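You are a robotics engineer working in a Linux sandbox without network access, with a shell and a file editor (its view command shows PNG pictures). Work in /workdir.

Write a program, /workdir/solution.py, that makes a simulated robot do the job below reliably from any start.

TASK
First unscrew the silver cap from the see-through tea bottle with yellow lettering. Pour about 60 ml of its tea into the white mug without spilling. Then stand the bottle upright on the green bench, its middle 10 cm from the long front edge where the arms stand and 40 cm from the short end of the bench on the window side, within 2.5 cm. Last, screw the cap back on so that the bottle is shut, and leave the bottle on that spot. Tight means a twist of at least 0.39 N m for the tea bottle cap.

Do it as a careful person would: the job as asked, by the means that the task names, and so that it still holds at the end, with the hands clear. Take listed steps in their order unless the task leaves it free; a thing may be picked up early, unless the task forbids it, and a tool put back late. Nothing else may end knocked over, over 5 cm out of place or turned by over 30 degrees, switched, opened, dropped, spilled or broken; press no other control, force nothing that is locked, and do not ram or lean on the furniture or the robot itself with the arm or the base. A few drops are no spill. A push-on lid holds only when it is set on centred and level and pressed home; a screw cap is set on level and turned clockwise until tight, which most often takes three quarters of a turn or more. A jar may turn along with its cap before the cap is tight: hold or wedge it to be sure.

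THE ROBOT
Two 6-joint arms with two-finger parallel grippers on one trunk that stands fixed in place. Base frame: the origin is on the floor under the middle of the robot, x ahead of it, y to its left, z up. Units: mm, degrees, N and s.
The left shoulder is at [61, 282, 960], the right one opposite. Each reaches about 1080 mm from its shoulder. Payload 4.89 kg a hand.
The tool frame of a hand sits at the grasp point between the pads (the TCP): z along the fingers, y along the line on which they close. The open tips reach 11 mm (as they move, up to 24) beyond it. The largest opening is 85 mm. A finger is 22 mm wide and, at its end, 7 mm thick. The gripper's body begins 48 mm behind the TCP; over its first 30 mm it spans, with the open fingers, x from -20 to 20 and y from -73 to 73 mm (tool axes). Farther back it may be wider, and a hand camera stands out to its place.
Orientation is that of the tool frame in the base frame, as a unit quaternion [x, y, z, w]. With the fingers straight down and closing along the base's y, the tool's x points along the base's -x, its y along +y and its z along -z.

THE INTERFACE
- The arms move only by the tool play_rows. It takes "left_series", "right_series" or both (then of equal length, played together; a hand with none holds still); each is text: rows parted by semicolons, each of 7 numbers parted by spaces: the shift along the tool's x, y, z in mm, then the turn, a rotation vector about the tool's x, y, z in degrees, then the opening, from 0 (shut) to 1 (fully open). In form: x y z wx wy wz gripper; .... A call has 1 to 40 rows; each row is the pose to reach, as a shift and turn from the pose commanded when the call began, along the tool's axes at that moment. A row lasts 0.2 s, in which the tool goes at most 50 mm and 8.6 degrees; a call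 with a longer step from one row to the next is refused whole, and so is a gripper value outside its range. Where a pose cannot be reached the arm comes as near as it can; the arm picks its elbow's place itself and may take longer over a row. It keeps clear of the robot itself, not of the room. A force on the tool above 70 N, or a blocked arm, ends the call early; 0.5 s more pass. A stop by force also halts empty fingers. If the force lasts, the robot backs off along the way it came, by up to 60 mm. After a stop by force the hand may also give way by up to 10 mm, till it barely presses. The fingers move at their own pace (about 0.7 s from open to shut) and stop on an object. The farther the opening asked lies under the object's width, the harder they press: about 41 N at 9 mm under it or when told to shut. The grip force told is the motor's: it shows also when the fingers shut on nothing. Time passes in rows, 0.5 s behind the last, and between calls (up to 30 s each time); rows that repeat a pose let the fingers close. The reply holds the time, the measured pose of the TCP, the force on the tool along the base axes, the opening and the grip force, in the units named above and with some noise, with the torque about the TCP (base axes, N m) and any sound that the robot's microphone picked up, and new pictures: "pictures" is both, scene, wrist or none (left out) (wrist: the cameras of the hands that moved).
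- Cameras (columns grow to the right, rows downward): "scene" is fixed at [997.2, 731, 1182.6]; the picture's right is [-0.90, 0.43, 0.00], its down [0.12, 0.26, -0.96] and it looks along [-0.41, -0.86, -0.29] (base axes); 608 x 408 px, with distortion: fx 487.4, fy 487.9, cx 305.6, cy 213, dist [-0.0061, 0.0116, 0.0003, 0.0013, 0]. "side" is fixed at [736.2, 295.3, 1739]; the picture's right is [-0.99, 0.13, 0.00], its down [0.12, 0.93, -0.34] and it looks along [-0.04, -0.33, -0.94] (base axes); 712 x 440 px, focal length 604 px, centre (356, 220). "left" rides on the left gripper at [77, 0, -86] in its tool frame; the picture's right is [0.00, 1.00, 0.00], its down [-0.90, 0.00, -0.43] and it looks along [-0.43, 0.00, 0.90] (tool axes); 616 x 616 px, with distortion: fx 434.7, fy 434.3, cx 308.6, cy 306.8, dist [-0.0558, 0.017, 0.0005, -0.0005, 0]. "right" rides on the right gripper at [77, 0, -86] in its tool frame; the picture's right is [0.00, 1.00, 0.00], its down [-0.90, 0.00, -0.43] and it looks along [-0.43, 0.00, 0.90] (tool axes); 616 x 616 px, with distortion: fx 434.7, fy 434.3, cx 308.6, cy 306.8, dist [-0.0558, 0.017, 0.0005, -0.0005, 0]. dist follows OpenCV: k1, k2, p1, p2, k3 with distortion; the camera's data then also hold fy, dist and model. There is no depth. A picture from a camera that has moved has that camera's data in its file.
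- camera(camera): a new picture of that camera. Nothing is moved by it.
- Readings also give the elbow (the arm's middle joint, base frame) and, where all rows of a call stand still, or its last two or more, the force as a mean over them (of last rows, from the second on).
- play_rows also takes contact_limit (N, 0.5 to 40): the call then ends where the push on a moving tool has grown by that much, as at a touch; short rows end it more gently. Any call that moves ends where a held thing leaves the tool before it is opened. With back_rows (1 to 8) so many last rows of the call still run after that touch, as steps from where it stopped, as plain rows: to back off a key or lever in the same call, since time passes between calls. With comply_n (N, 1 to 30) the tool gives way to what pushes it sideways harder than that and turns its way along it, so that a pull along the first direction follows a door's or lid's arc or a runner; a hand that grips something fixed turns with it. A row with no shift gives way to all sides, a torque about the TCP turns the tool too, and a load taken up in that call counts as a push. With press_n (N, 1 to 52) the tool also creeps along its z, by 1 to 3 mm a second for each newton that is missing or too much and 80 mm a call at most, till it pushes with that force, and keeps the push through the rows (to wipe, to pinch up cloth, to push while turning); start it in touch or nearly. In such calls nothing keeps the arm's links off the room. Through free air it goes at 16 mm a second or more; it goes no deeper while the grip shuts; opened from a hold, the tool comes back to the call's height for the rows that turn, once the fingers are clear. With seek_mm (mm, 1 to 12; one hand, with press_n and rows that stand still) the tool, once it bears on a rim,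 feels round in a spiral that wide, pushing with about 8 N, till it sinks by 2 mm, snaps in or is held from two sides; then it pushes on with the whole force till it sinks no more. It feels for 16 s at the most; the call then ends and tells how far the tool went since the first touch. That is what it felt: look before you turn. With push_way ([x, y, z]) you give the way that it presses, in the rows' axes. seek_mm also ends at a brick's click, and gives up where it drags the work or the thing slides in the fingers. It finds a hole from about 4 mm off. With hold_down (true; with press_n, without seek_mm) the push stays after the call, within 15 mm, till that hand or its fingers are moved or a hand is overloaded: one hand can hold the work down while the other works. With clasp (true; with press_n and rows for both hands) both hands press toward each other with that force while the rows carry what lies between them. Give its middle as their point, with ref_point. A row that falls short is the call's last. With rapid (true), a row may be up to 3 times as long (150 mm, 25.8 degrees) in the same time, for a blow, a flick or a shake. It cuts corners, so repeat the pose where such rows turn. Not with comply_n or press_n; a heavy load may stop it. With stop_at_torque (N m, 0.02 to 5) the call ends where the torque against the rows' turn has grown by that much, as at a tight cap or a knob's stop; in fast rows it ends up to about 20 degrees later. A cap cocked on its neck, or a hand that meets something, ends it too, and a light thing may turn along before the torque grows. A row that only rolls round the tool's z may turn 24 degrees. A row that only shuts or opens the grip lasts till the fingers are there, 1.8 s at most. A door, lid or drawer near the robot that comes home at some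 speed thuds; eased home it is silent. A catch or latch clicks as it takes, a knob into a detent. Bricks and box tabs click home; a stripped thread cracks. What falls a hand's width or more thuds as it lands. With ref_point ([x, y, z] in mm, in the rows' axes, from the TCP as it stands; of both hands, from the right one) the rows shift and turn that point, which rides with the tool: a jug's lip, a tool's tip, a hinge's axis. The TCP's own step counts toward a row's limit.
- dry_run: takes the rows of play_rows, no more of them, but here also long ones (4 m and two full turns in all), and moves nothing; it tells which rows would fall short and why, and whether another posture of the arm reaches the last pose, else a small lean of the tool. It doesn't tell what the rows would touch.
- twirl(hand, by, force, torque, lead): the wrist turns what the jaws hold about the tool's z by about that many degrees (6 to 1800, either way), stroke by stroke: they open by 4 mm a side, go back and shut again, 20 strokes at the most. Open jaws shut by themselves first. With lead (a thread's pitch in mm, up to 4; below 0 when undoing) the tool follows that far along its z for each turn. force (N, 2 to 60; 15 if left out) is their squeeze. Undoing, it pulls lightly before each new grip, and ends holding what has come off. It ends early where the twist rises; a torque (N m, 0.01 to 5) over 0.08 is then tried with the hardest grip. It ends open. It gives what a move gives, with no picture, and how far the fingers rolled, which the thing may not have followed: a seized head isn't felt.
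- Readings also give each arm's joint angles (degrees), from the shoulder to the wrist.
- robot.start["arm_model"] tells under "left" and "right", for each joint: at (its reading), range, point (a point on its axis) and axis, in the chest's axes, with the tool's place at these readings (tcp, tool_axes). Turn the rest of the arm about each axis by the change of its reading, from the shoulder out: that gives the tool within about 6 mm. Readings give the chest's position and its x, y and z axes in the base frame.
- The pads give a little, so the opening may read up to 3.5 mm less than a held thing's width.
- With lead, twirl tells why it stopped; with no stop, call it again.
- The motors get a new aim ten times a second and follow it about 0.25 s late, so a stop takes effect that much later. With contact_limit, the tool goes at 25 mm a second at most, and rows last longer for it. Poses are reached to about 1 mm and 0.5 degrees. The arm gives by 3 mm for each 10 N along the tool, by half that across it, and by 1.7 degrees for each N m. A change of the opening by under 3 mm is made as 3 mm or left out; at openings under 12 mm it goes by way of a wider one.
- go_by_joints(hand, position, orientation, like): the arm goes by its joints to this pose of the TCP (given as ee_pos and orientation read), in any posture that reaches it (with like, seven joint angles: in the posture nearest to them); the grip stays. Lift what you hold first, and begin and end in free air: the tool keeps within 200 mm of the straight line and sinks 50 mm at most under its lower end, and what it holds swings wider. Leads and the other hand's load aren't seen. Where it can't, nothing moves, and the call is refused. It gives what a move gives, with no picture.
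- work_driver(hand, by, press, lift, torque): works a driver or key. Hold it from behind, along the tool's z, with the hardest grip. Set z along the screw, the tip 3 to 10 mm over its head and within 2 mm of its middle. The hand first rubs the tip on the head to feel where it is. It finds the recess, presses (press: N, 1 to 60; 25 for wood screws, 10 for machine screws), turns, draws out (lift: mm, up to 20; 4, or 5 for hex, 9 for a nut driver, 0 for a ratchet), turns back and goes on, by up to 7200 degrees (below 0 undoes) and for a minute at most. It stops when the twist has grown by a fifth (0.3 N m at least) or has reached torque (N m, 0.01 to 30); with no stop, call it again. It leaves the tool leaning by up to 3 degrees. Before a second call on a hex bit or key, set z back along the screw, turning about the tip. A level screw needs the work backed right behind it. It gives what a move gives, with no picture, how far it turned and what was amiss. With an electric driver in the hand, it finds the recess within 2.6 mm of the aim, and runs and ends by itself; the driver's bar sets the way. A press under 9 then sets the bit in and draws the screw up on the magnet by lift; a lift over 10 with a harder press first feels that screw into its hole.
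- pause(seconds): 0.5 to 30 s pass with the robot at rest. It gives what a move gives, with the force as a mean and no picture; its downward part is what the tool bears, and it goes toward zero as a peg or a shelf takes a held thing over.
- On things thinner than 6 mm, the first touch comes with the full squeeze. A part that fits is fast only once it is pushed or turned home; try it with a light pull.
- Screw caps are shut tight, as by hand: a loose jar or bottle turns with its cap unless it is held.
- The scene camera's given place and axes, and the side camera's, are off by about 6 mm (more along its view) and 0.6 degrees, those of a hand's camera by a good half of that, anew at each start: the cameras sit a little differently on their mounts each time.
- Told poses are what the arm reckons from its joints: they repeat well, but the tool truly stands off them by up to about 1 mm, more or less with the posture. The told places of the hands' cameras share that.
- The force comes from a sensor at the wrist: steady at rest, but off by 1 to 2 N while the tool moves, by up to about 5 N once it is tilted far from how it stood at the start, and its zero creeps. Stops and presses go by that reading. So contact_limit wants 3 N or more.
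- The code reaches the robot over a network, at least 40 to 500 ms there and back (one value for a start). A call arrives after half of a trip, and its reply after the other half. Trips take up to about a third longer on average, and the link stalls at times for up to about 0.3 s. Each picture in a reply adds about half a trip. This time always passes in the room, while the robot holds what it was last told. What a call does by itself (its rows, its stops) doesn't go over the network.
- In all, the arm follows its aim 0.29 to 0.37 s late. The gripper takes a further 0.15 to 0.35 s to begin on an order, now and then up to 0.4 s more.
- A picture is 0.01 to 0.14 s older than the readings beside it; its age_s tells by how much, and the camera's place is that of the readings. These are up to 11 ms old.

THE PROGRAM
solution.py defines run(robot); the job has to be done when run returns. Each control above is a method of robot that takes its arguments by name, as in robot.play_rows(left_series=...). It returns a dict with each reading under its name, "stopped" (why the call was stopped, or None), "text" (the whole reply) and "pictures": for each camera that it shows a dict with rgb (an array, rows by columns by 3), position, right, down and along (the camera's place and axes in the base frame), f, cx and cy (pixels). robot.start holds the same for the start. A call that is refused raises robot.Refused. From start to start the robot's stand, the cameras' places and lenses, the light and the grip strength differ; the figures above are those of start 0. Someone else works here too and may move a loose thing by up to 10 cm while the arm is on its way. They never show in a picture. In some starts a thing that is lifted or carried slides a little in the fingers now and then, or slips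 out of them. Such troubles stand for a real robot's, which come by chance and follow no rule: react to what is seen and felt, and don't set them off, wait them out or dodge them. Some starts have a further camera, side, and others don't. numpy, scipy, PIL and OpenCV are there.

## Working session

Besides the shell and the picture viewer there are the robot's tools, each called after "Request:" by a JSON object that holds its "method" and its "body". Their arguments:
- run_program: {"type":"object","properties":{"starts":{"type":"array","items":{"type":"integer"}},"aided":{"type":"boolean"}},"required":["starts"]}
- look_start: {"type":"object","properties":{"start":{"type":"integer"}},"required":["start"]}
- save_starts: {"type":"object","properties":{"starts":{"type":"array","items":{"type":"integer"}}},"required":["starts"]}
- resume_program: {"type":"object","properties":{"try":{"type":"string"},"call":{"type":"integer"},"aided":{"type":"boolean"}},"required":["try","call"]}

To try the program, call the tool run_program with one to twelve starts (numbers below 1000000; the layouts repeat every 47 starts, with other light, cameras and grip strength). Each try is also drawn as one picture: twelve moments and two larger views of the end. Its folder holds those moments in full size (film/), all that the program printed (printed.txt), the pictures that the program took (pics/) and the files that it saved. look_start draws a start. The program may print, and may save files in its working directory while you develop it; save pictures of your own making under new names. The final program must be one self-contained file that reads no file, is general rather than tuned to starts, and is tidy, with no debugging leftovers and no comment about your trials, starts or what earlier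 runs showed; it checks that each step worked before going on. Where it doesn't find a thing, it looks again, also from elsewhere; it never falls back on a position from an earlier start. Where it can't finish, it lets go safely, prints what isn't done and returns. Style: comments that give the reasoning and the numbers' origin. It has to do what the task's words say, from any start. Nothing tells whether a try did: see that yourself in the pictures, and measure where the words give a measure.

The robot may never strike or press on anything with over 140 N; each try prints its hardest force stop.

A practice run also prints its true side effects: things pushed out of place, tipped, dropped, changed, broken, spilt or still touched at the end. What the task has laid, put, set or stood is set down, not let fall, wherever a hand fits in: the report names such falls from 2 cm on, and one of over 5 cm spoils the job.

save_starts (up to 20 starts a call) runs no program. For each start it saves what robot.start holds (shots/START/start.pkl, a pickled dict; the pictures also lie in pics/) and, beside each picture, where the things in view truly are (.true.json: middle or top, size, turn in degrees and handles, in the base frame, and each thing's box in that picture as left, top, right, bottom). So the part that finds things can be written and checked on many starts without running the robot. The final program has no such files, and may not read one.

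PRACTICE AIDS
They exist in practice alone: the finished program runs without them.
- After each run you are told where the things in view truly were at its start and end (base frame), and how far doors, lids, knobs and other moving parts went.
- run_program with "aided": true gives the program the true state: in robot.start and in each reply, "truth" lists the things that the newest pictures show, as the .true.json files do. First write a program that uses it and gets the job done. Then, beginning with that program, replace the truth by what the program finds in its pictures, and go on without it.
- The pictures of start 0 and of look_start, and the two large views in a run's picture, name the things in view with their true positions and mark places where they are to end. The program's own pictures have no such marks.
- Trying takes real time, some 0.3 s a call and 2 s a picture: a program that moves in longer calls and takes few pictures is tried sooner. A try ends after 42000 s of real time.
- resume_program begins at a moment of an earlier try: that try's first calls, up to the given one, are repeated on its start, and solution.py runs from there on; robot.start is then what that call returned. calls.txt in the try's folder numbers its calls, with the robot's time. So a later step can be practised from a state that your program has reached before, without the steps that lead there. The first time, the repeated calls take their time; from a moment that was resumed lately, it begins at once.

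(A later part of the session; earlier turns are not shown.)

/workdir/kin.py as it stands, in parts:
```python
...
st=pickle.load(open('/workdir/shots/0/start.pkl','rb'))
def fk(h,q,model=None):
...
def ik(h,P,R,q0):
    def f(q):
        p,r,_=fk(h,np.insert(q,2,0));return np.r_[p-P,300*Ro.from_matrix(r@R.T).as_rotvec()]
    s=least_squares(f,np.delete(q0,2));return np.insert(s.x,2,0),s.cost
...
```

```bash
cd /workdir; cat > k2.py <<'EOF'
from kin import *
np.set_printoptions(precision=0,suppress=True,linewidth=200)
for yaw in (0,15,30):
  for P,roll in (([740,30,850],0),([600,-50,1000],0),([800,100,850],0),([890,-20,905],90),([890,-220,905],-90),([1040,-20,905],90)):
    for q0 in ([20,30,0,100,20,-90,0],):
        q,c=ik('right',np.array(P),side(yaw,roll),q0);print(yaw,P,roll,q,round(c),np.array(fk('right',q)[2])[3:6].ravel())
for P in ([740,30,933],[790,30,1000],[740,-20,1000],[800,100,1000],[840,-50,960]):
  for yaw in (0,-90,90):
    q,c=ik('left',np.array(P),down(yaw),st['arm_model']['left']['at']);print(P,yaw,q,round(c),np.array(fk('left',q)[2])[3:6].ravel())
EOF
python3 k2.py
cat > lib0.py <<'EOF'
import numpy as np, cv2, pickle, time
from scipy.spatial.transform import Rotation as Ro
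np.set_printoptions(precision=2,suppress=True,linewidth=200)
def side(yaw,roll=0,pitch=0):
    z=np.array([np.cos(np.radians(yaw)),np.sin(np.radians(yaw)),0]);x=np.array([0,0,1.]);y=np.cross(z,x)
    return np.c_[x,y,z]@Ro.from_euler('y',-pitch,degrees=True).as_matrix()@Ro.from_euler('z',roll,degrees=True).as_matrix()
def down(yaw,tilt=0):
    return Ro.from_euler('z',yaw,degrees=True).as_matrix()@Ro.from_euler('y',-tilt,degrees=True).as_matrix()@np.diag([-1.,1,-1])
class Rig:
    def __init__(s,robot):
        s.robot=robot; s.r=dict(robot.start); s.grip={'left':1.,'right':1.}; s.n=0; s.truth={}
        s.take(robot.start)
    def take(s,r):
        s.r.update(r)
        for t in r.get('truth',[]) or []:
            if isinstance(t,dict): s.truth[t['name']]=t
        return r
    def pose(s,h): return np.array(s.r[h+'_ee_pos'],float),Ro.from_quat(s.r[h+'_orientation']).as_matrix()
    def show(s,h,tag=''):
        r=s.r; print(tag,'t',r['time_s'],h,r[h+'_ee_pos'],'F',r[h+'_force'],'T',r[h+'_torque'],'w',r[h+'_gripper_width'],r[h+'_gripper_force'],'q',r[h+'_joint angles'],r['stopped'])
    def rows(s,h,rows,**kw):
        txt='; '.join(' '.join('%.3f'%v for v in row) for row in rows)
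        return s.take(s.robot.play_rows(**{h+'_series':txt},**kw))
    def rel(s,h,d=(0,0,0),w=(0,0,0),step=30,turn=7,grip=None,hold=0,**kw):
        if grip is not None: s.grip[h]=grip
        d=np.array(d,float);w=np.array(w,float)
        n=int(max(1,np.ceil(np.linalg.norm(d)/step),np.ceil(np.linalg.norm(w)/turn)))
        rows=[[*(d*i/n),*(w*i/n),s.grip[h]] for i in range(1,n+1)]
        return s.rows(h,rows+[rows[-1]]*hold,**kw)
    def to(s,h,P=None,R=None,**kw):
        p,r=s.pose(h)
        if P is None:P=p
        if R is None:R=r
        return s.rel(h,r.T@(np.array(P)-p),Ro.from_matrix(r.T@R).as_rotvec(degrees=True),**kw)
    def joints(s,h,P,R,like=None):
        kw={} if like is None else {'like':list(like)}
        return s.take(s.robot.go_by_joints(hand=h,position=[float(x) for x in P],orientation=Ro.from_matrix(R).as_quat().tolist(),**kw))
    def pic(s,c,tag=''):
        r=s.take(s.robot.camera(camera=c)); p=r['pictures'][c]
        s.n+=1
        pickle.dump({'pic':p,'r':{k:v for k,v in s.r.items() if k not in('pictures','arm_model')}},open('p_%02d_%s_%s.pkl'%(s.n,c,tag),'wb'))
        return p
EOF
cat > e1.py <<'EOF'
def run(robot):
    g=Rig(robot)
    print(type(robot.start['truth']), robot.start['truth'][:2] if isinstance(robot.start['truth'],list) else robot.start['truth'])
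    B=np.array(g.truth['tea bottle']['centre'])
    yaw=15; R=side(yaw); z=R[:,2]
    r=g.joints('right',B-z*200+[0,0,150],R,[15,25,0,125,60,-75,0]); g.show('right'); print(r['text'])
    g.pic('right','far')
    g.to('right',B-z*200+[0,0,-10],R); g.show('right'); g.pic('right','200')
    g.to('right',B-z*110+[0,0,-10],R); g.show('right'); g.pic('right','110')
    g.to('right',B-z*50+[0,0,-10],R); g.show('right'); g.pic('right','50')
    for d in (25,15,10,5,0):
        r=g.to('right',B-z*d+[0,0,-10],R,step=2,contact_limit=4); g.show('right',d); print(g.truth['tea bottle'])
    g.pic('right','in'); g.pic('scene'); print(g.truth['tea bottle'])
    r=g.rel('right',grip=0,hold=4); g.show('right'); print(r['text'])
    g.pic('right','shut'); print(g.truth['tea bottle'])
    C=np.array(g.truth['tea bottle cap']['centre'])
    g.to('left',C+[0,0,120],down(-60)); g.show('left'); g.pic('left','120')
    g.to('left',C+[0,0,35],down(-60)); g.show('left'); g.pic('left','35')
    g.to('left',C+[0,0,8],down(-60),step=4,contact_limit=5); g.show('left'); g.pic('left','8')
    r=g.rel('left',grip=0,hold=4); g.show('left'); g.show('right');g.pic('left','shut');g.pic('scene')
    for i in range(12):
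        r=g.rel('left',w=(0,0,-15),turn=5,hold=1); g.show('left',i); g.show('right')
    print(r['text']); g.pic('scene'); print(g.truth['tea bottle cap'])
EOF
cat lib0.py e1.py > solution.py
```

```text
0 [740, 30, 850] 0 [  33.   52.    0.   83.   44. -123.   -0.] 0 [ 334. -231. 1224.  568.  -76.  950.  498.   30.  950.]
0 [600, -50, 1000] 0 [  35.   22.    0.  109.   41. -125.   -0.] 0 [ 186. -324. 1355.  430. -154. 1100.  358.  -50. 1100.]
0 [800, 100, 850] 0 [  36.   62.    0.   60.   32. -126.   -0.] 0 [ 362. -196. 1159.  632.   -3.  950.  558.  100.  950.]
0 [890, -20, 905] 90 [  23.   57.    0.   62.   29. -113.   90.] 0 [ 383. -273. 1194.  698. -137. 1005.  648.  -20. 1005.]
0 [890, -220, 905] -90 [  6.  46.   0.  84.  40. -96. -90.] 0 [ 363. -379. 1256.  662. -346. 1005.  648. -220. 1005.]
0 [1040, -20, 905] 90 [  19.   87.    0.   -0.   -2. -108.   90.] 62 [ 459. -275.  982.  829. -148. 1001.  788.  -28. 1001.]
15 [740, 30, 850] 0 [  28.   48.    0.   91.   49. -103.   -0.] 0 [ 336. -266. 1244.  566. -145.  950.  506.  -33.  950.]
15 [600, -50, 1000] 0 [  27.   17.    0.  116.   43. -102.   -0.] 0 [ 168. -357. 1366.  424. -226. 1100.  366. -113. 1100.]
15 [800, 100, 850] 0 [  31.   57.    0.   70.   38. -106.   -0.] 0 [ 364. -231. 1189.  631.  -72.  950.  566.   37.  950.]
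15 [890, -20, 905] 90 [ 18.  53.   0.  69.  32. -93.  90.] 0 [ 381. -307. 1214.  696. -203. 1005.  656.  -83. 1005.]
15 [890, -220, 905] -90 [  0.  45.   0.  86.  41. -75. -90.] 0 [ 360. -411. 1261.  657. -410. 1005.  656. -283. 1005.]
15 [1040, -20, 905] 90 [ 15.  79.   0.  16.   5. -90.  90.] 0 [ 462. -306. 1040.  839. -205. 1005.  806.  -83. 1005.]
30 [740, 30, 850] 0 [ 21.  47.   0.  94.  50. -81.  -0.] 0 [ 345. -301. 1252.  577. -209.  950.  530.  -91.  950.]
30 [600, -50, 1000] 0 [ 18.  15.   0. 119.  44. -78.  -0.] 0 [ 161. -380. 1371.  430. -292. 1100.  390. -171. 1100.]
30 [800, 100, 850] 0 [ 25.  55.   0.  75.  40. -85.  -0.] 0 [ 373. -264. 1202.  645. -136.  950.  590.  -21.  950.]
30 [890, -20, 905] 90 [ 13.  53.   0.  70.  33. -73.  90.] 0 [ 388. -338. 1218.  709. -265. 1005.  680. -141. 1005.]
30 [890, -220, 905] -90 [ -5.  46.   0.  83.  39. -55. -90.] 0 [ 367. -440. 1253.  669. -467. 1005.  680. -341. 1005.]
30 [1040, -20, 905] 90 [ 10.  79.   0.  16.   5. -70.  90.] 0 [ 469. -337. 1038.  854. -266. 1005.  830. -141. 1005.]
[740, 30, 933] 0 [ 20.  43.   0.  61. 104.  90.  20.] 0 [ 332.  314. 1269.  689.  184. 1175.  646.   64. 1175.]
[740, 30, 933] -90 [ 20.  43.   0.  61. 104.  90. -70.] 0 [ 332.  314. 1269.  690.  184. 1175.  646.   64. 1175.]
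[740, 30, 933] 90 [ 20.  43.   0.  60. 104.  90. 110.] 0 [ 332.  314. 1269.  690.  183. 1175.  646.   64. 1175.]
[790, 30, 1000] 0 [19. 50.  0. 39. 89. 90. 19.] 0 [ 365.  309. 1234.  736.  182. 1242.  695.   62. 1242.]
[790, 30, 1000] -90 [ 19.  50.   0.  39.  89.  90. -71.] 0 [ 365.  309. 1234.  736.  182. 1242.  695.   62. 1242.]
[790, 30, 1000] 90 [ 19.  50.   0.  39.  89.  90. 109.] 0 [ 365.  309. 1234.  736.  182. 1242.  695.   62. 1242.]
[740, -20, 1000] 0 [23. 46.  0. 46. 92. 90. 23.] 0 [ 339.  292. 1254.  699.  136. 1242.  648.   20. 1242.]
[740, -20, 1000] -90 [ 23.  46.   0.  45.  92.  90. -67.] 0 [ 339.  292. 1254.  699.  136. 1242.  648.   20. 1242.]
[740, -20, 1000] 90 [ 23.  46.   0.  45.  92.  90. 113.] 0 [ 339.  292. 1254.  699.  136. 1242.  648.   20. 1242.]
[800, 100, 1000] 0 [14. 46.  0. 47. 92. 90. 14.] 0 [ 353.  341. 1258.  733.  247. 1242.  703.  124. 1242.]
[800, 100, 1000] -90 [ 14.  46.   0.  47.  92.  90. -76.] 0 [ 353.  341. 1258.  733.  247. 1242.  703.  124. 1242.]
[800, 100, 1000] 90 [ 14.  46.   0.  47.  92.  90. 104.] 0 [ 353.  341. 1258.  733.  247. 1242.  703.  124. 1242.]
[840, -50, 960] 0 [22. 73.  0. -0. 75. 90. 22.] 107 [ 433.  258. 1083.  780.  115. 1196.  732.   -2. 1196.]
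[840, -50, 960] -90 [ 22.  73.   0.  -0.  75.  90. -68.] 107 [ 433.  258. 1083.  780.  115. 1196.  732.   -2. 1196.]
[840, -50, 960] 90 [ 22.  73.   0.  -0.  75.  90. 112.] 107 [ 433.  258. 1083.  780.  115. 1196.  732.   -3. 1196.]
```

Request:
{"method": "run_program", "body": {"starts": [0], "aided": true}}

```text
start 0: the program ran to its end; ended at 52 s after 39 calls; force stops 0; side effects: bottle is still touched; bottle cap is still touched; picture: runs/004_start0/film.png
truly, at the start (base frame, mm): tea bottle middle [740.0, 30.0, 850.0], turned -90.0 degrees; mug middle [890.0, -118.0, 807.0], turned -90.0 degrees; right bench end top [780.0, 90.0, 760.0], turned -90.0 degrees; tea bottle cap middle [740.0, 30.0, 933.0], turned -90.0 degrees; power bank middle [705.0, 320.0, 771.0], turned -98.0 degrees; microfibre cloth middle [779.0, -178.0, 763.0], its own corners [[720.0, -115.0, 765.0], [719.0, -231.0, 765.0], [834.0, -240.0, 763.0], [836.0, -123.0, 763.0]], 100% lying open; used blue glove middle [817.0, 420.0, 813.0]; earphone middle [743.0, 412.0, 767.0], turned -85.0 degrees
truly, at the end (base frame, mm): tea bottle middle [740.0, 30.0, 850.0], turned -89.0 degrees; mug middle [890.0, -118.0, 807.0], turned -90.0 degrees; right bench end top [780.0, 90.0, 760.0], turned -90.0 degrees; tea bottle cap middle [740.0, 30.0, 936.0], turned 90.0 degrees; parts scale tare button middle [934.0, 5.0, 779.0], slid to -0.0 (shut 0.0, open 2.0); microfibre cloth middle [779.0, -178.0, 763.0], its own corners [[720.0, -115.0, 765.0], [719.0, -231.0, 765.0], [834.0, -240.0, 763.0], [836.0, -123.0, 763.0]], 100% lying open; earphone jack middle [916.0, 250.0, 763.0], turned -90.0 degrees; parts scale middle [1020.0, 60.0, 769.0], turned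 -90.0 degrees; power bank middle [705.0, 320.0, 771.0], turned -98.0 degrees; earphone cord middle [811.0, 312.0, 761.0]; parts scoop middle [1010.0, -200.0, 776.0], turned 0.0 degrees; used blue glove middle [817.0, 420.0, 813.0]; teal scrap pail middle [814.0, 424.0, 813.0], turned -90.0 degrees
truly, parts that move: parts scale tare button slides from 0 (shut) to 2 (open) mm: -0 at the start, -0 to -0 on the way, -0 at the end
.2 40.7 q [20.1, 43.2, 0.0, 59.3, 102.3, 90.0, 65.0] None
 t 43.7 right [739.8, 29.7, 840.6] F [-5.0, 1.9, 4.5] T [-0.21, 0.54, -0.24] w 81.5 40.4 q [27.9, 49.0, 0.0, 90.4, 49.4, -103.0, 0.2] None
7 t 45.2 left [739.8, 29.2, 942.9] F [0.1, 0.6, 6.5] T [-0.06, 0.16, -0.09] w 77.2 40.8 q [20.0, 43.2, 0.0, 59.3, 102.2, 90.0, 79.9] None
 t 45.2 right [739.7, 29.7, 840.6] F [-4.7, 2.4, 4.1] T [-0.04, 0.27, -0.26] w 81.5 39.8 q [27.9, 49.0, 0.0, 90.4, 49.4, -103.0, 0.2] None
8 t 46.8 left [739.9, 29.2, 943.1] F [-0.1, 0.7, 6.2] T [-0.04, 0.14, -0.09] w 77.2 40.8 q [20.0, 43.2, 0.0, 59.2, 102.2, 90.0, 94.7] None
 t 46.8 right [739.7, 29.7, 840.6] F [-4.2, 2.6, 4.3] T [-0.19, 0.22, -0.26] w 81.5 40.4 q [27.9, 49.0, 0.0, 90.5, 49.4, -103.1, 0.2] None
9 t 48.4 left [739.9, 29.2, 943.3] F [0.2, 0.9, 5.9] T [-0.08, 0.22, -0.09] w 77.2 40.9 q [20.0, 43.2, 0.0, 59.2, 102.1, 90.0, 110.0] None
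 t 48.4 right [739.7, 29.7, 840.6] F [-4.2, 2.0, 4.4] T [-0.16, 0.28, -0.22] w 81.5 40.6 q [27.9, 49.0, 0.0, 90.5, 49.4, -103.1, 0.2] None
10 t 50.0 left [739.7, 29.3, 943.7] F [-1.1, -0.2, 6.0] T [0.12, -0.06, -0.09] w 77.2 40.8 q [20.0, 43.2, 0.0, 59.1, 102.0, 89.9, 124.8] None
 t 50.0 right [739.7, 29.6, 840.8] F [-3.6, 1.7, 4.6] T [-0.44, 0.82, -0.25] w 81.5 39.7 q [27.9, 49.0, 0.0, 90.4, 49.2, -103.2, 0.2] None
11 t 51.5 left [739.8, 29.3, 943.8] F [0.8, 0.4, 6.2] T [-0.01, 0.05, 0.0] w 77.2 40.7 q [20.0, 43.2, 0.0, 59.1, 102.1, 89.9, 139.9] None
 t 51.5 right [739.7, 29.6, 840.8] F [-4.8, 1.7, 4.2] T [-0.32, 0.65, -0.31] w 81.5 39.5 q [27.9, 49.0, 0.0, 90.4, 49.2, -103.2, 0.2] None
time_s: 51.5
left_ee_pos: [739.8, 29.3, 943.8]
left_orientation: [0.865, -0.501, -0.002, 0.001]
left_force: [0.8, 0.4, 6.2]
left_torque: [-0.01, 0.05, 0.0]
left_gripper_width: 77.2
left_gripper_force: 40.7
left_joint angles: [20.0, 43.2, 0.0, 59.1, 102.1, 89.9, 139.9]
left_elbow: [330.9, 314.0, 1269.9]
right_ee_pos: [739.7, 29.6, 840.8]
right_orientation: [0.702, 0.09, 0.7, -0.091]
right_force: [-4.8, 1.7, 4.2]
right_torque: [-0.32, 0.65, -0.31]
right_gripper_width: 81.5
right_gripper_force: 39.5
right_joint angles: [27.9, 49.0, 0.0, 90.4, 49.2, -103.2, 0.2]
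right_elbow: [339.9, -262.9, 1239.0]
left joints allow a turn about the tool's z of: [310.0, -30.0]
chest position: [-0.2, 0.0, 960.0]
chest axes: [[1.0, 0.0, 0.0002], [0.0, 1.0, 0.0], [-0.0002, 0.0, 1.0]]
{'name': 'tea bottle cap', 'centre': [740.0, 30.0, 935.0], 'size': [78.0, 78.0, 18.0], 'yaw': 90.0, 'tilt': 0, 'foot_top_z': [926.0, 945.0]}
```

```bash
cd /workdir; ls runs/004_start0 runs/004_start0/*/ | head -70; cut -c1-260 runs/004_start0/printed.txt | sed -n 2,90p | grep -v "^left_\|^right_\|^chest"
```

```text
runs/004_start0:
calls.txt
film
film.png
p_01_right_far.pkl
p_02_right_200.pkl
p_03_right_110.pkl
p_04_right_50.pkl
p_05_right_in.pkl
p_06_scene_.pkl
p_07_right_shut.pkl
p_08_left_120.pkl
p_09_left_35.pkl
p_10_left_8.pkl
p_11_left_shut.pkl
p_12_scene_.pkl
p_13_scene_.pkl
pics
printed.txt
solution.py

runs/004_start0/film/:
00_0s.png
01_5s.png
02_10s.png
03_16s.png
04_20s.png
05_26s.png
06_33s.png
07_39s.png
08_45s.png
09_52s.png
10_52s.png
11_52s.png

runs/004_start0/pics/:
000_left.json
000_left.png
000_right.json
000_right.png
000_scene.json
000_scene.png
000_side.json
000_side.png
002_right.json
002_right.png
005_right.json
005_right.png
007_right.json
007_right.png
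010_right.json
010_right.png
017_right.json
017_right.png
018_scene.json
018_scene.png
020_right.json
020_right.png
023_left.json
023_left.png
025_left.json
025_left.png
027_left.json
027_left.png
030_left.json
030_left.png
031_scene.json
031_scene.png
047_scene.json
047_scene.png
 t 4.9 right [546.8, -21.5, 999.7] F [-4.2, 2.3, 4.6] T [-0.24, 0.58, -0.41] w 85.0 0.1 q [34.4, 15.6, 0.0, 117.9, 43.4, -109.4, 0.3] None
time_s: 4.9
 t 7.2 right [546.9, -22.3, 839.8] F [-4.6, 1.7, 4.3] T [-0.24, 0.54, -0.32] w 85.0 0.0 q [34.3, 36.1, 0.0, 121.8, 67.7, -109.4, 0.0] None
 t 8.9 right [633.5, 1.0, 839.9] F [-4.7, 1.7, 4.4] T [-0.23, 0.56, -0.32] w 85.0 0.0 q [30.9, 41.1, 0.0, 108.8, 59.8, -106.0, -0.1] None
 t 10.5 right [692.2, 17.4, 840.8] F [-3.7, 1.8, 4.7] T [-0.26, 0.58, -0.31] w 85.0 0.1 q [29.0, 45.2, 0.0, 99.2, 54.5, -103.8, -0.1] None
25 t 14.0 right [715.2, 23.1, 839.7] F [-4.4, 1.6, 3.9] T [-0.22, 0.48, -0.31] w 85.0 0.1 q [28.4, 47.1, 0.0, 95.1, 52.2, -103.4, -0.1] None
{'name': 'tea bottle', 'centre': [740.0, 30.0, 850.0], 'size': [84.0, 84.0, 180.0], 'yaw': -90.0, 'tilt': 0, 'foot_top_z': [760.0, 940.0]}
15 t 16.0 right [726.0, 26.5, 840.5] F [-4.0, 2.0, 4.7] T [-0.28, 0.6, -0.34] w 85.0 0.1 q [28.2, 47.9, 0.0, 93.1, 51.0, -103.1, -0.1] None
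{'name': 'tea bottle', 'centre': [740.0, 30.0, 850.0], 'size': [84.0, 84.0, 180.0], 'yaw': -90.0, 'tilt': 0, 'foot_top_z': [760.0, 940.0]}
10 t 17.4 right [730.0, 27.8, 840.4] F [-3.6, 2.4, 4.1] T [-0.24, 0.51, -0.38] w 85.0 0.1 q [28.1, 48.4, 0.0, 92.4, 51.2, -103.1, 0.2] None
{'name': 'tea bottle', 'centre': [740.0, 30.0, 850.0], 'size': [84.0, 84.0, 180.0], 'yaw': -90.0, 'tilt': 0, 'foot_top_z': [760.0, 940.0]}
5 t 18.7 right [735.0, 28.9, 839.3] F [-4.1, 1.3, 4.6] T [-0.25, 0.57, -0.26] w 85.0 0.0 q [28.0, 48.7, 0.0, 91.4, 50.2, -102.9, -0.1] None
{'name': 'tea bottle', 'centre': [740.0, 30.0, 850.0], 'size': [84.0, 84.0, 180.0], 'yaw': -90.0, 'tilt': 0, 'foot_top_z': [760.0, 940.0]}
0 t 20.1 right [740.2, 29.8, 840.8] F [-4.5, 1.5, 3.6] T [-0.22, 0.44, -0.29] w 85.0 0.2 q [27.9, 49.0, 0.0, 90.3, 49.2, -103.2, 0.2] None
{'name': 'tea bottle', 'centre': [740.0, 30.0, 850.0], 'size': [84.0, 84.0, 180.0], 'yaw': -90.0, 'tilt': 0, 'foot_top_z': [760.0, 940.0]}
{'name': 'tea bottle', 'centre': [740.0, 30.0, 850.0], 'size': [84.0, 84.0, 180.0], 'yaw': -90.0, 'tilt': 0, 'foot_top_z': [760.0, 940.0]}
 t 22.6 right [740.0, 29.7, 840.6] F [-4.5, 1.2, 3.5] T [-0.19, 0.41, -0.27] w 81.9 40.7 q [27.9, 49.0, 0.0, 90.4, 49.3, -103.2, 0.2] None
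time_s: 22.6
right joints allow a turn about the tool's z of: [170.0, -170.0]
{'name': 'tea bottle', 'centre': [740.0, 30.0, 850.0], 'size': [84.0, 84.0, 180.0], 'yaw': -90.0, 'tilt': 0, 'foot_top_z': [760.0, 940.0]}
 t 26.0 left [739.7, 29.9, 1053.0] F [0.2, 0.2, 0.2] T [-0.05, 0.05, -0.01] w 85.0 0.1 q [20.0, 41.5, 0.0, 46.1, 87.3, 89.9, -40.0] None
 t 27.5 left [740.3, 30.5, 967.6] F [0.1, -0.2, 0.4] T [0.02, 0.02, 0.0] w 85.0 0.0 q [19.9, 42.2, 0.0, 57.5, 99.8, 89.8, -40.0] None
 t 29.9 left [739.9, 29.4, 941.6] F [0.1, -0.4, 0.3] T [0.06, 0.03, 0.0] w 85.0 0.1 q [20.1, 43.0, 0.0, 59.9, 103.1, 90.3, -40.2] None
 t 32.3 left [740.0, 29.4, 941.8] F [0.6, 0.1, 3.0] T [0.01, 0.04, 0.02] w 77.2 40.0 q [20.1, 43.0, 0.0, 59.9, 103.1, 90.2, -40.1] None
 t 32.3 right [740.0, 29.7, 840.6] F [-5.2, 1.1, 3.8] T [-0.23, 0.43, -0.42] w 81.9 40.2 q [27.9, 49.0, 0.0, 90.4, 49.2, -103.2, 0.2] None
0 t 34.2 left [739.8, 29.5, 942.0] F [0.5, 0.5, 3.4] T [0.01, 0.06, -0.55] w 77.2 41.5 q [20.1, 43.0, 0.0, 59.8, 103.0, 90.2, -25.9] None
 t 34.2 right [739.8, 29.8, 840.6] F [-3.8, 1.1, 4.7] T [-0.24, 0.52, 0.31] w 81.9 40.7 q [27.5, 48.9, 0.0, 90.8, 49.6, -101.7, 0.2] None
1 t 35.8 left [739.9, 29.4, 942.1] F [0.2, -0.2, 3.3] T [0.04, -0.01, -0.08] w 77.2 40.4 q [20.1, 43.1, 0.0, 59.7, 102.8, 90.2, -10.2] None
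 t 35.8 right [739.9, 29.7, 840.6] F [-4.7, 1.9, 4.0] T [-0.24, 0.47, -0.16] w 81.9 40.8 q [27.8, 49.0, 0.0, 90.5, 49.4, -102.9, 0.2] None
2 t 37.4 left [739.8, 29.3, 942.4] F [0.6, 0.3, 2.6] T [0.0, -0.02, -0.09] w 77.2 40.9 q [20.1, 43.1, 0.0, 59.6, 102.6, 90.2, 5.0] None
 t 37.4 right [739.9, 29.7, 840.6] F [-3.7, 2.0, 4.0] T [-0.29, 0.4, -0.15] w 81.9 39.7 q [27.9, 49.0, 0.0, 90.5, 49.4, -103.0, 0.2] None
3 t 39.0 left [739.8, 29.3, 942.6] F [1.4, 0.3, 3.7] T [-0.02, 0.12, -0.08] w 77.2 40.9 q [20.1, 43.1, 0.0, 59.5, 102.5, 90.2, 19.7] None
 t 39.0 right [739.9, 29.7, 840.6] F [-4.4, 1.4, 4.0] T [-0.16, 0.22, -0.13] w 81.9 40.2 q [27.9, 49.0, 0.0, 90.5, 49.4, -103.0, 0.2] None
4 t 40.5 left [739.8, 29.3, 942.8] F [0.0, -0.1, 3.1] T [-0.02, 0.03, -0.1] w 77.2 40.9 q [20.1, 43.2, 0.0, 59.4, 102.4, 90.2, 34.8] None
 t 40.5 right [739.8, 29.7, 840.6] F [-4.6, 1.2, 3.9] T [-0.14, 0.46, -0.14] w 81.9 40.0 q [27.9, 49.0, 0.0, 90.5, 49.4, -103.0, 0.2] None
5 t 42.1 left [739.7, 29.2, 942.9] F [-0.2, 0.0, 6.3] T [0.08, 0.03, -0.09] w 77.2 41.2 q [20.1, 43.2, 0.0, 59.3, 102.3, 90.1, 49.8] None
 t 42.1 right [739.8, 29.7, 840.6] F [-4.7, 1.2, 4.2] T [-0.51, 0.67, -0.19] w 81.9 40.6 q [27.9, 49.0, 0.0, 90.5, 49.4, -103.0, 0.2] None
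6 t 43.7 left [739.8, 29.2, 942.8] F [-0.1, 0.1, 5.1] T [-0.02, 0.02, -0.09] w 77.2 40.7 q [20.1, 43.2, 0.0, 59.3, 102.3, 90.0, 65.0] None
 t 43.7 right [739.8, 29.7, 840.6] F [-5.0, 1.9, 4.5] T [-0.21, 0.54, -0.24] w 81.5 40.4 q [27.9, 49.0, 0.0, 90.4, 49.4, -103.0, 0.2] None
7 t 45.2 left [739.8, 29.2, 942.9] F [0.1, 0.6, 6.5] T [-0.06, 0.16, -0.09] w 77.2 40.8 q [20.0, 43.2, 0.0, 59.3, 102.2, 90.0, 79.9] None
 t 45.2 right [739.7, 29.7, 840.6] F [-4.7, 2.4, 4.1] T [-0.04, 0.27, -0.26] w 81.5 39.8 q [27.9, 49.0, 0.0, 90.4, 49.4, -103.0, 0.2] None
8 t 46.8 left [739.9, 29.2, 943.1] F [-0.1, 0.7, 6.2] T [-0.04, 0.14, -0.09] w 77.2 40.8 q [20.0, 43.2, 0.0, 59.2, 102.2, 90.0, 94.7] None
 t 46.8 right [739.7, 29.7, 840.6] F [-4.2, 2.6, 4.3] T [-0.19, 0.22, -0.26] w 81.5 40.4 q [27.9, 49.0, 0.0, 90.5, 49.4, -103.1, 0.2] None
9 t 48.4 left [739.9, 29.2, 943.3] F [0.2, 0.9, 5.9] T [-0.08, 0.22, -0.09] w 77.2 40.9 q [20.0, 43.2, 0.0, 59.2, 102.1, 90.0, 110.0] None
 t 48.4 right [739.7, 29.7, 840.6] F [-4.2, 2.0, 4.4] T [-0.16, 0.28, -0.22] w 81.5 40.6 q [27.9, 49.0, 0.0, 90.5, 49.4, -103.1, 0.2] None
10 t 50.0 left [739.7, 29.3, 943.7] F [-1.1, -0.2, 6.0] T [0.12, -0.06, -0.09] w 77.2 40.8 q [20.0, 43.2, 0.0, 59.1, 102.0, 89.9, 124.8] None
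 t 50.0 right [739.7, 29.6, 840.8] F [-3.6, 1.7, 4.6] T [-0.44, 0.82, -0.25] w 81.5 39.7 q [27.9, 49.0, 0.0, 90.4, 49.2, -103.2, 0.2] None
11 t 51.5 left [739.8, 29.3, 943.8] F [0.8, 0.4, 6.2] T [-0.01, 0.05, 0.0] w 77.2 40.7 q [20.0, 43.2, 0.0, 59.1, 102.1, 89.9, 139.9] None
 t 51.5 right [739.7, 29.6, 840.8] F [-4.8, 1.7, 4.2] T [-0.32, 0.65, -0.31] w 81.5 39.5 q [27.9, 49.0, 0.0, 90.4, 49.2, -103.2, 0.2] None
time_s: 51.5
```

View /workdir/runs/004_start0/film.png

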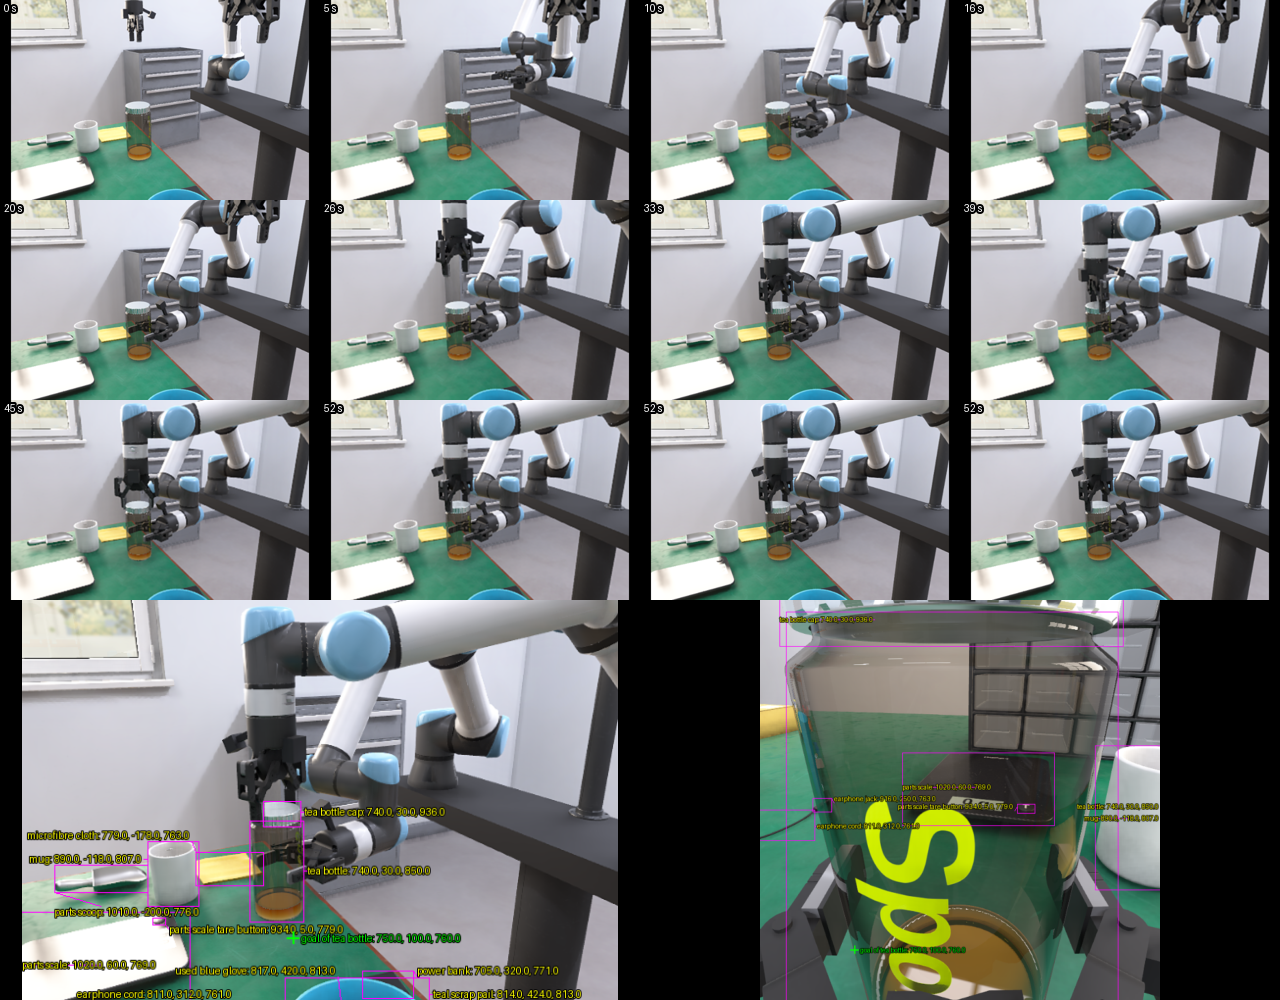

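```bash
cd /workdir; cat > mm.py <<'EOF'
import sys,cv2,numpy as np
out=sys.argv[1];n=int(sys.argv[2]);sc=float(sys.argv[3])
ims=[]
for f in sys.argv[4:]:
    im=cv2.imread(f); im=cv2.resize(im,None,fx=sc,fy=sc,interpolation=cv2.INTER_AREA if sc<1 else cv2.INTER_CUBIC)
    p=f.split('/'); cv2.putText(im,(p[1][-9:]+' ' if len(p)>2 else '')+p[-1][:-4],(5,18),0,0.55,(0,0,255),2); ims.append(im)
H=max(i.shape[0] for i in ims);W=max(i.shape[1] for i in ims)
ims=[cv2.copyMakeBorder(i,0,H-i.shape[0],0,W-i.shape[1],0) for i in ims]
while len(ims)%n: ims.append(ims[0]*0)
cv2.imwrite(out,np.vstack([np.hstack(ims[i:i+n]) for i in range(0,len(ims),n)]))
EOF
P=runs/004_start0/pics; python3 mm.py v/a.png 3 1 $P/002_right.png $P/005_right.png $P/007_right.png $P/010_right.png $P/020_right.png $P/023_left.png $P/025_left.png $P/027_left.png $P/030_left.png
```

```text
(no output)
```

View /workdir/v/a.png

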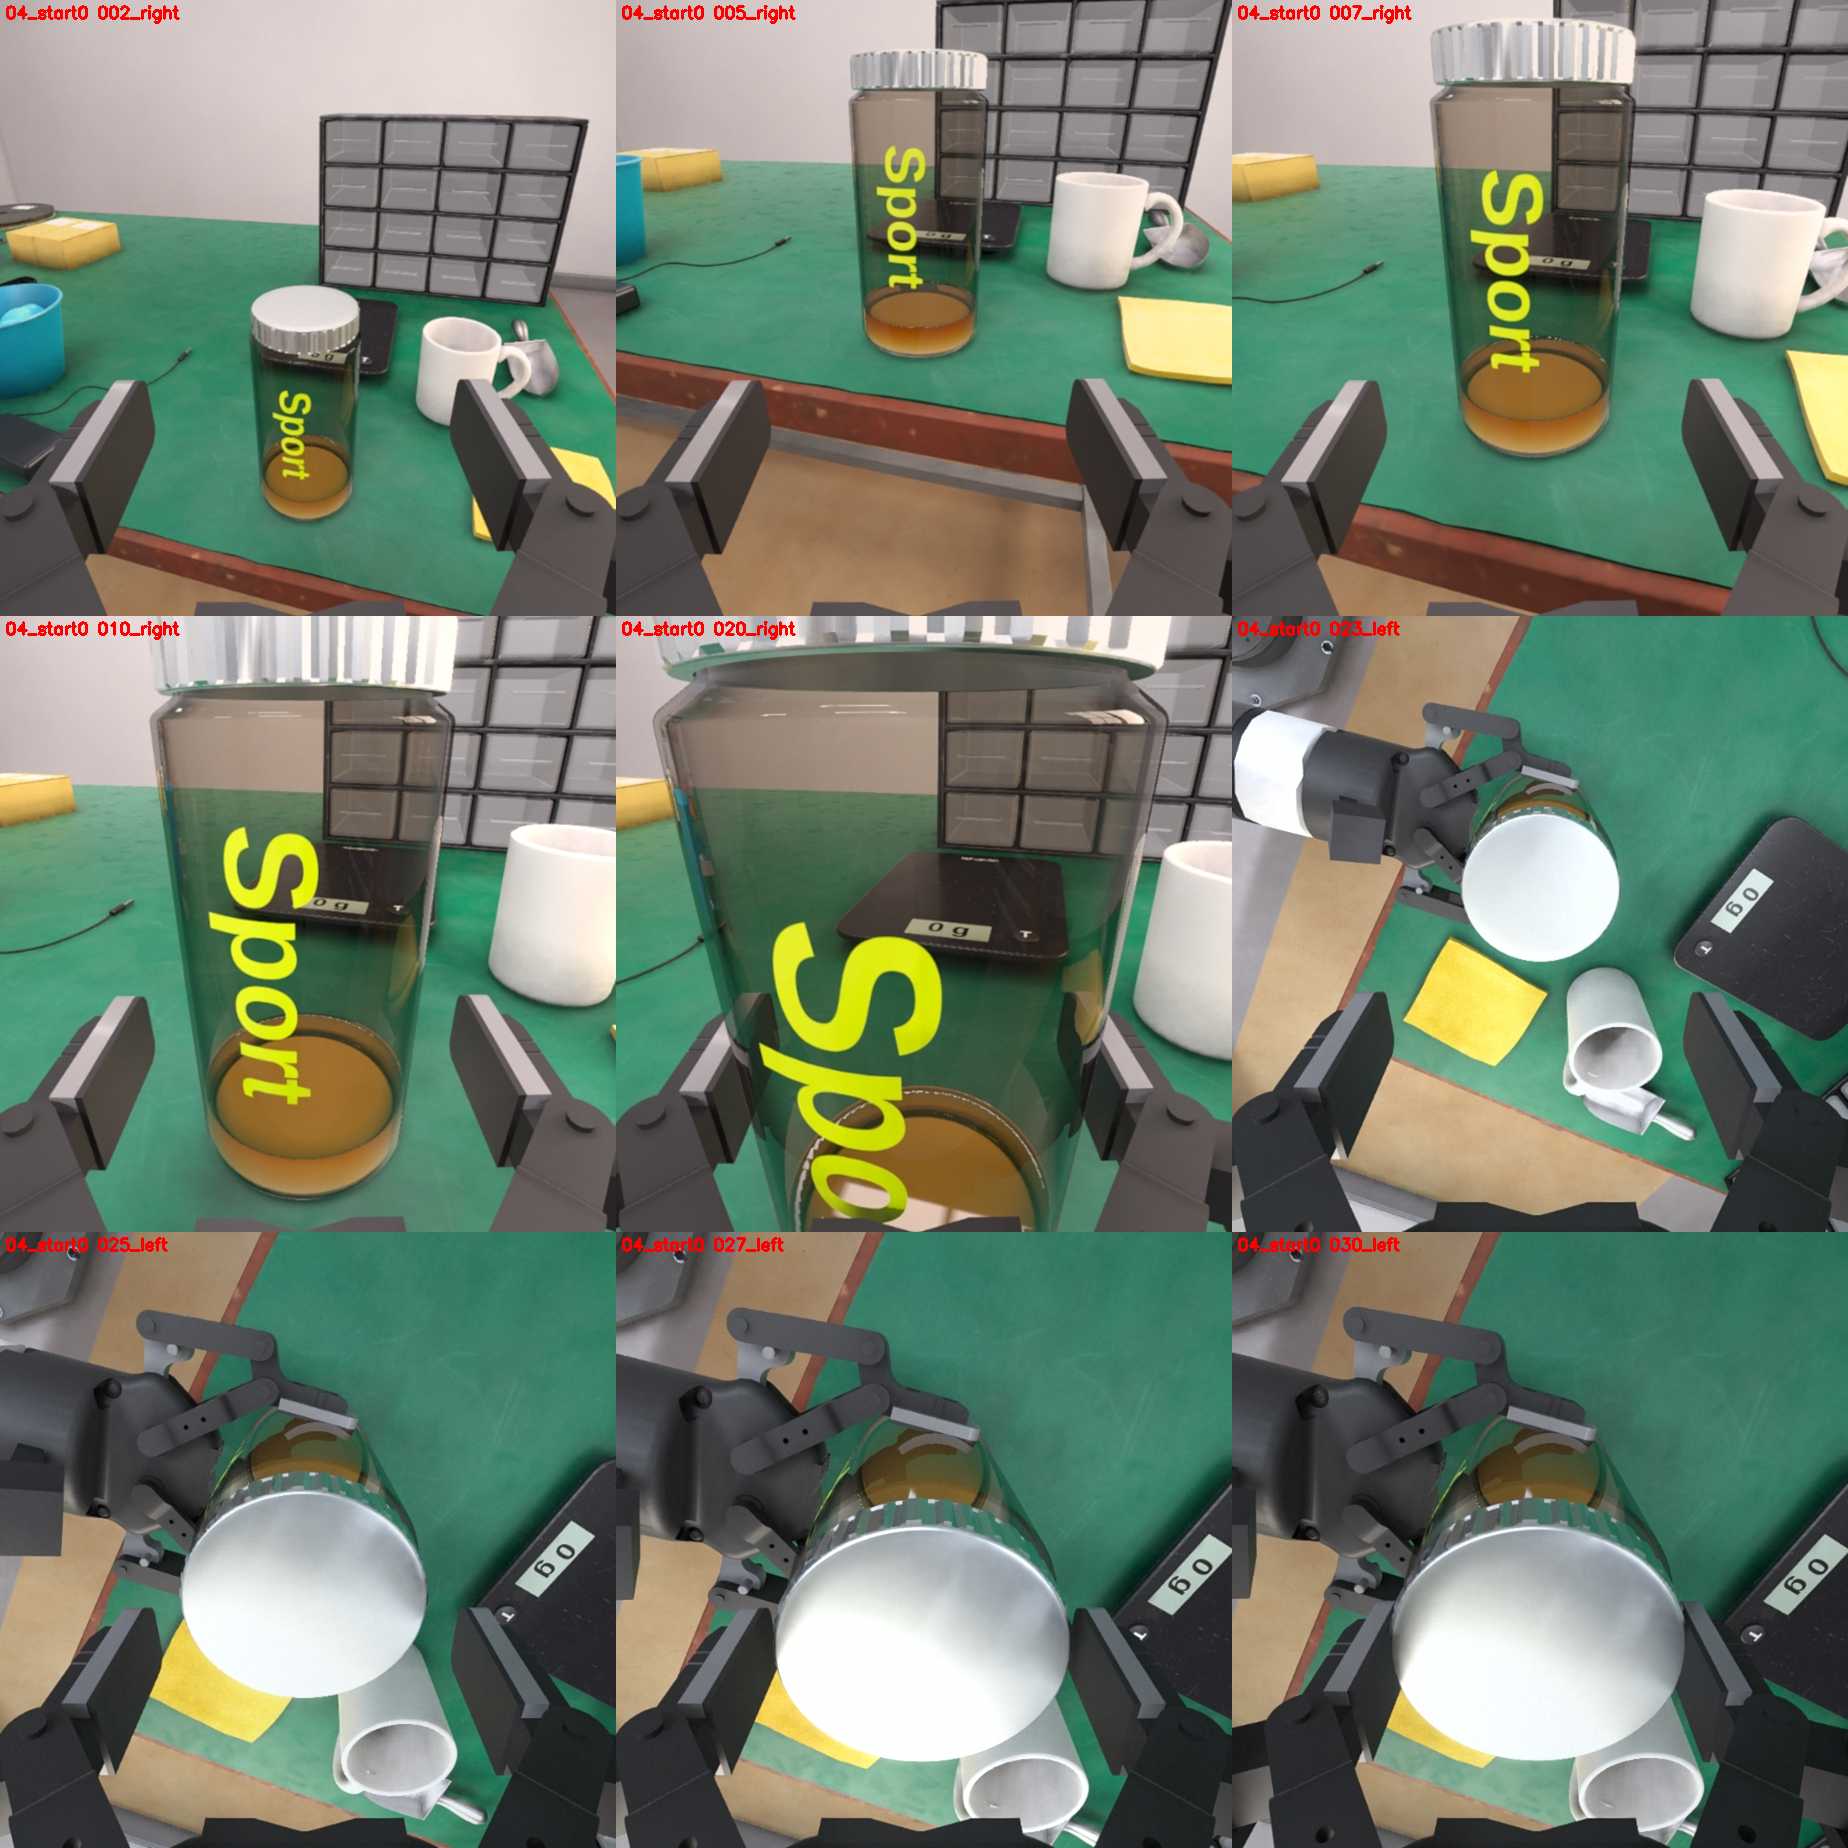

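```bash
cd /workdir; tail -3 runs/004_start0/calls.txt | cut -c1-200; cat > e2.py <<'EOF'
def run(robot):
    g=Rig(robot); g.grip={'left':0,'right':0}
    g.rel('left',grip=1,hold=2); g.show('left')
    g.rel('left',w=(0,0,290),turn=22); g.show('left')
    g.rel('left',grip=0,hold=4); g.show('left')
    g.rel('left',d=(0,0,-2.5),hold=4); g.show('left')
    for i in range(14):
        r=g.rel('left',d=(0,0,-0.3),w=(0,0,-20),turn=7,hold=4); g.show('left',180+20*(i+1))
    g.pic('right','open')
    g.rel('left',d=(0,0,-8),step=1,contact_limit=8,hold=3); g.show('left')
    g.pic('right','open')
    g.rel('left',d=(0,0,-30),step=3,contact_limit=8,hold=3); g.show('left')
    g.pic('right','open'); g.pic('left','open'); g.pic('scene'); print(g.truth['tea bottle cap'])
    for i in range(4):
        r=g.take(robot.pause(seconds=5)); g.show('left'); g.show('right')
    print(r['text'])
EOF
cat lib0.py e2.py > solution.py
```

```text
37 50.0 s play_rows
38 51.5 s play_rows
39 51.6 s camera
```

Request:
{"method": "resume_program", "body": {"try": "004_start0", "call": 39, "aided": true}}

```text
start 0: the program ran to its end; ended at 122 s after 29 calls; force stops 0; side effects: bottle is still touched; bottle cap is still touched; picture: runs/005_start0/film.png
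truly, at the start (base frame, mm): tea bottle middle [740.0, 30.0, 850.0], turned -90.0 degrees; mug middle [890.0, -118.0, 807.0], turned -90.0 degrees; right bench end top [780.0, 90.0, 760.0], turned -90.0 degrees; tea bottle cap middle [740.0, 30.0, 933.0], turned -90.0 degrees; power bank middle [705.0, 320.0, 771.0], turned -98.0 degrees; microfibre cloth middle [779.0, -178.0, 763.0], its own corners [[720.0, -115.0, 765.0], [719.0, -231.0, 765.0], [834.0, -240.0, 763.0], [836.0, -123.0, 763.0]], 100% lying open; used blue glove middle [817.0, 420.0, 813.0]; earphone middle [743.0, 412.0, 767.0], turned -85.0 degrees
truly, at the end (base frame, mm): tea bottle middle [740.0, 30.0, 850.0], turned -89.0 degrees; mug middle [890.0, -118.0, 807.0], turned -90.0 degrees; right bench end top [780.0, 90.0, 760.0], turned -90.0 degrees; tea bottle cap middle [740.0, 29.0, 977.0], turned 9.0 degrees; parts scale tare button middle [934.0, 5.0, 779.0], slid to -0.0 (shut 0.0, open 2.0); microfibre cloth middle [779.0, -178.0, 763.0], its own corners [[720.0, -115.0, 765.0], [719.0, -231.0, 765.0], [834.0, -240.0, 763.0], [836.0, -123.0, 763.0]], 100% lying open; earphone jack middle [916.0, 250.0, 763.0], turned -90.0 degrees; parts scale middle [1020.0, 60.0, 769.0], turned -90.0 degrees; power bank middle [705.0, 320.0, 771.0], turned -98.0 degrees; earphone cord middle [811.0, 312.0, 761.0]; parts scoop middle [1010.0, -200.0, 776.0], turned 0.0 degrees; earphone middle [743.0, 412.0, 767.0], turned -85.0 degrees; used blue glove middle [817.0, 420.0, 813.0]; teal scrap pail middle [814.0, 424.0, 813.0], turned -90.0 degrees
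truly, parts that move: parts scale tare button slides from 0 (shut) to 2 (open) mm: -0 at the start, -0 to -0 on the way, -0 at the end
 [20.1, 43.0, 0.0, 59.0, 101.9, 90.2, 109.8] None
460 t 92.5 left [740.1, 29.3, 947.9] F [0.2, 0.0, -0.6] T [-0.01, 0.03, -0.01] w 77.2 39.8 q [20.1, 43.0, 0.0, 58.8, 101.7, 90.1, 129.9] None
 t 95.6 left [740.2, 29.3, 956.0] F [0.2, 0.1, -0.3] T [-0.01, 0.03, -0.03] w 77.2 39.0 q [20.1, 42.8, 0.0, 58.1, 100.7, 90.1, 129.9] None
 t 99.1 left [739.8, 29.1, 985.5] F [0.3, -0.3, -0.4] T [0.03, 0.04, -0.01] w 77.2 39.6 q [20.1, 42.0, 0.0, 55.0, 96.9, 90.1, 129.9] None
{'name': 'tea bottle cap', 'centre': [740.0, 29.0, 977.0], 'size': [78.0, 78.0, 18.0], 'yaw': 9.0, 'tilt': 0, 'foot_top_z': [967.0, 986.0]}
 t 105.3 left [739.8, 29.1, 985.5] F [0.2, 0.1, -0.9] T [-0.02, 0.02, -0.01] w 77.2 40.5 q [20.1, 42.0, 0.0, 55.0, 96.9, 90.1, 129.9] None
 t 105.3 right [740.0, 29.7, 840.7] F [-4.2, 2.1, 4.5] T [-0.29, 0.55, -0.38] w 81.5 39.7 q [27.9, 49.0, 0.0, 90.4, 49.3, -103.2, 0.1] None
 t 110.9 left [739.8, 29.1, 985.5] F [0.3, -0.1, -0.6] T [0.0, 0.03, -0.01] w 77.2 39.8 q [20.1, 42.0, 0.0, 55.0, 96.9, 90.1, 129.9] None
 t 110.9 right [740.0, 29.7, 840.7] F [-4.0, 2.2, 4.2] T [-0.3, 0.52, -0.38] w 81.5 39.3 q [27.9, 49.0, 0.0, 90.4, 49.3, -103.2, 0.1] None
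 t 116.5 left [739.8, 29.1, 985.5] F [0.1, -0.4, -0.8] T [0.05, 0.01, -0.02] w 77.2 39.7 q [20.1, 42.0, 0.0, 55.0, 96.9, 90.1, 129.9] None
 t 116.5 right [740.0, 29.7, 840.7] F [-4.4, 2.1, 4.3] T [-0.29, 0.53, -0.4] w 81.5 38.7 q [27.9, 49.0, 0.0, 90.4, 49.3, -103.2, 0.1] None
 t 122.1 left [739.7, 29.1, 985.5] F [0.2, 0.1, -1.1] T [-0.02, 0.01, -0.01] w 77.2 39.8 q [20.1, 42.0, 0.0, 55.0, 96.9, 90.1, 129.9] None
 t 122.1 right [740.0, 29.7, 840.7] F [-4.1, 2.1, 4.5] T [-0.3, 0.56, -0.37] w 81.5 39.9 q [27.9, 49.0, 0.0, 90.4, 49.3, -103.2, 0.1] None
time_s: 122.1
left_ee_pos: [739.7, 29.1, 985.5]
left_orientation: [0.818, -0.575, -0.001, -0.001]
left_force: [0.2, 0.1, -1.1]
left_mean force: [0.13, 0.02, -0.89]
left_torque: [-0.02, 0.01, -0.01]
left_gripper_width: 77.2
left_gripper_force: 39.8
left_joint angles: [20.1, 42.0, 0.0, 55.0, 96.9, 90.1, 129.9]
left_elbow: [325.1, 316.0, 1275.9]
right_ee_pos: [740.0, 29.7, 840.7]
right_orientation: [0.702, 0.09, 0.701, -0.091]
right_force: [-4.1, 2.1, 4.5]
right_mean force: [-4.25, 2.23, 4.4]
right_torque: [-0.3, 0.56, -0.37]
right_gripper_width: 81.5
right_gripper_force: 39.9
right_joint angles: [27.9, 49.0, 0.0, 90.4, 49.3, -103.2, 0.1]
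right_elbow: [340.0, -263.1, 1238.8]
chest position: [0.0, 0.0, 960.0]
chest axes: [[1.0, 0.0, 0.0], [0.0, 1.0, 0.0], [0.0, 0.0, 1.0]]
```

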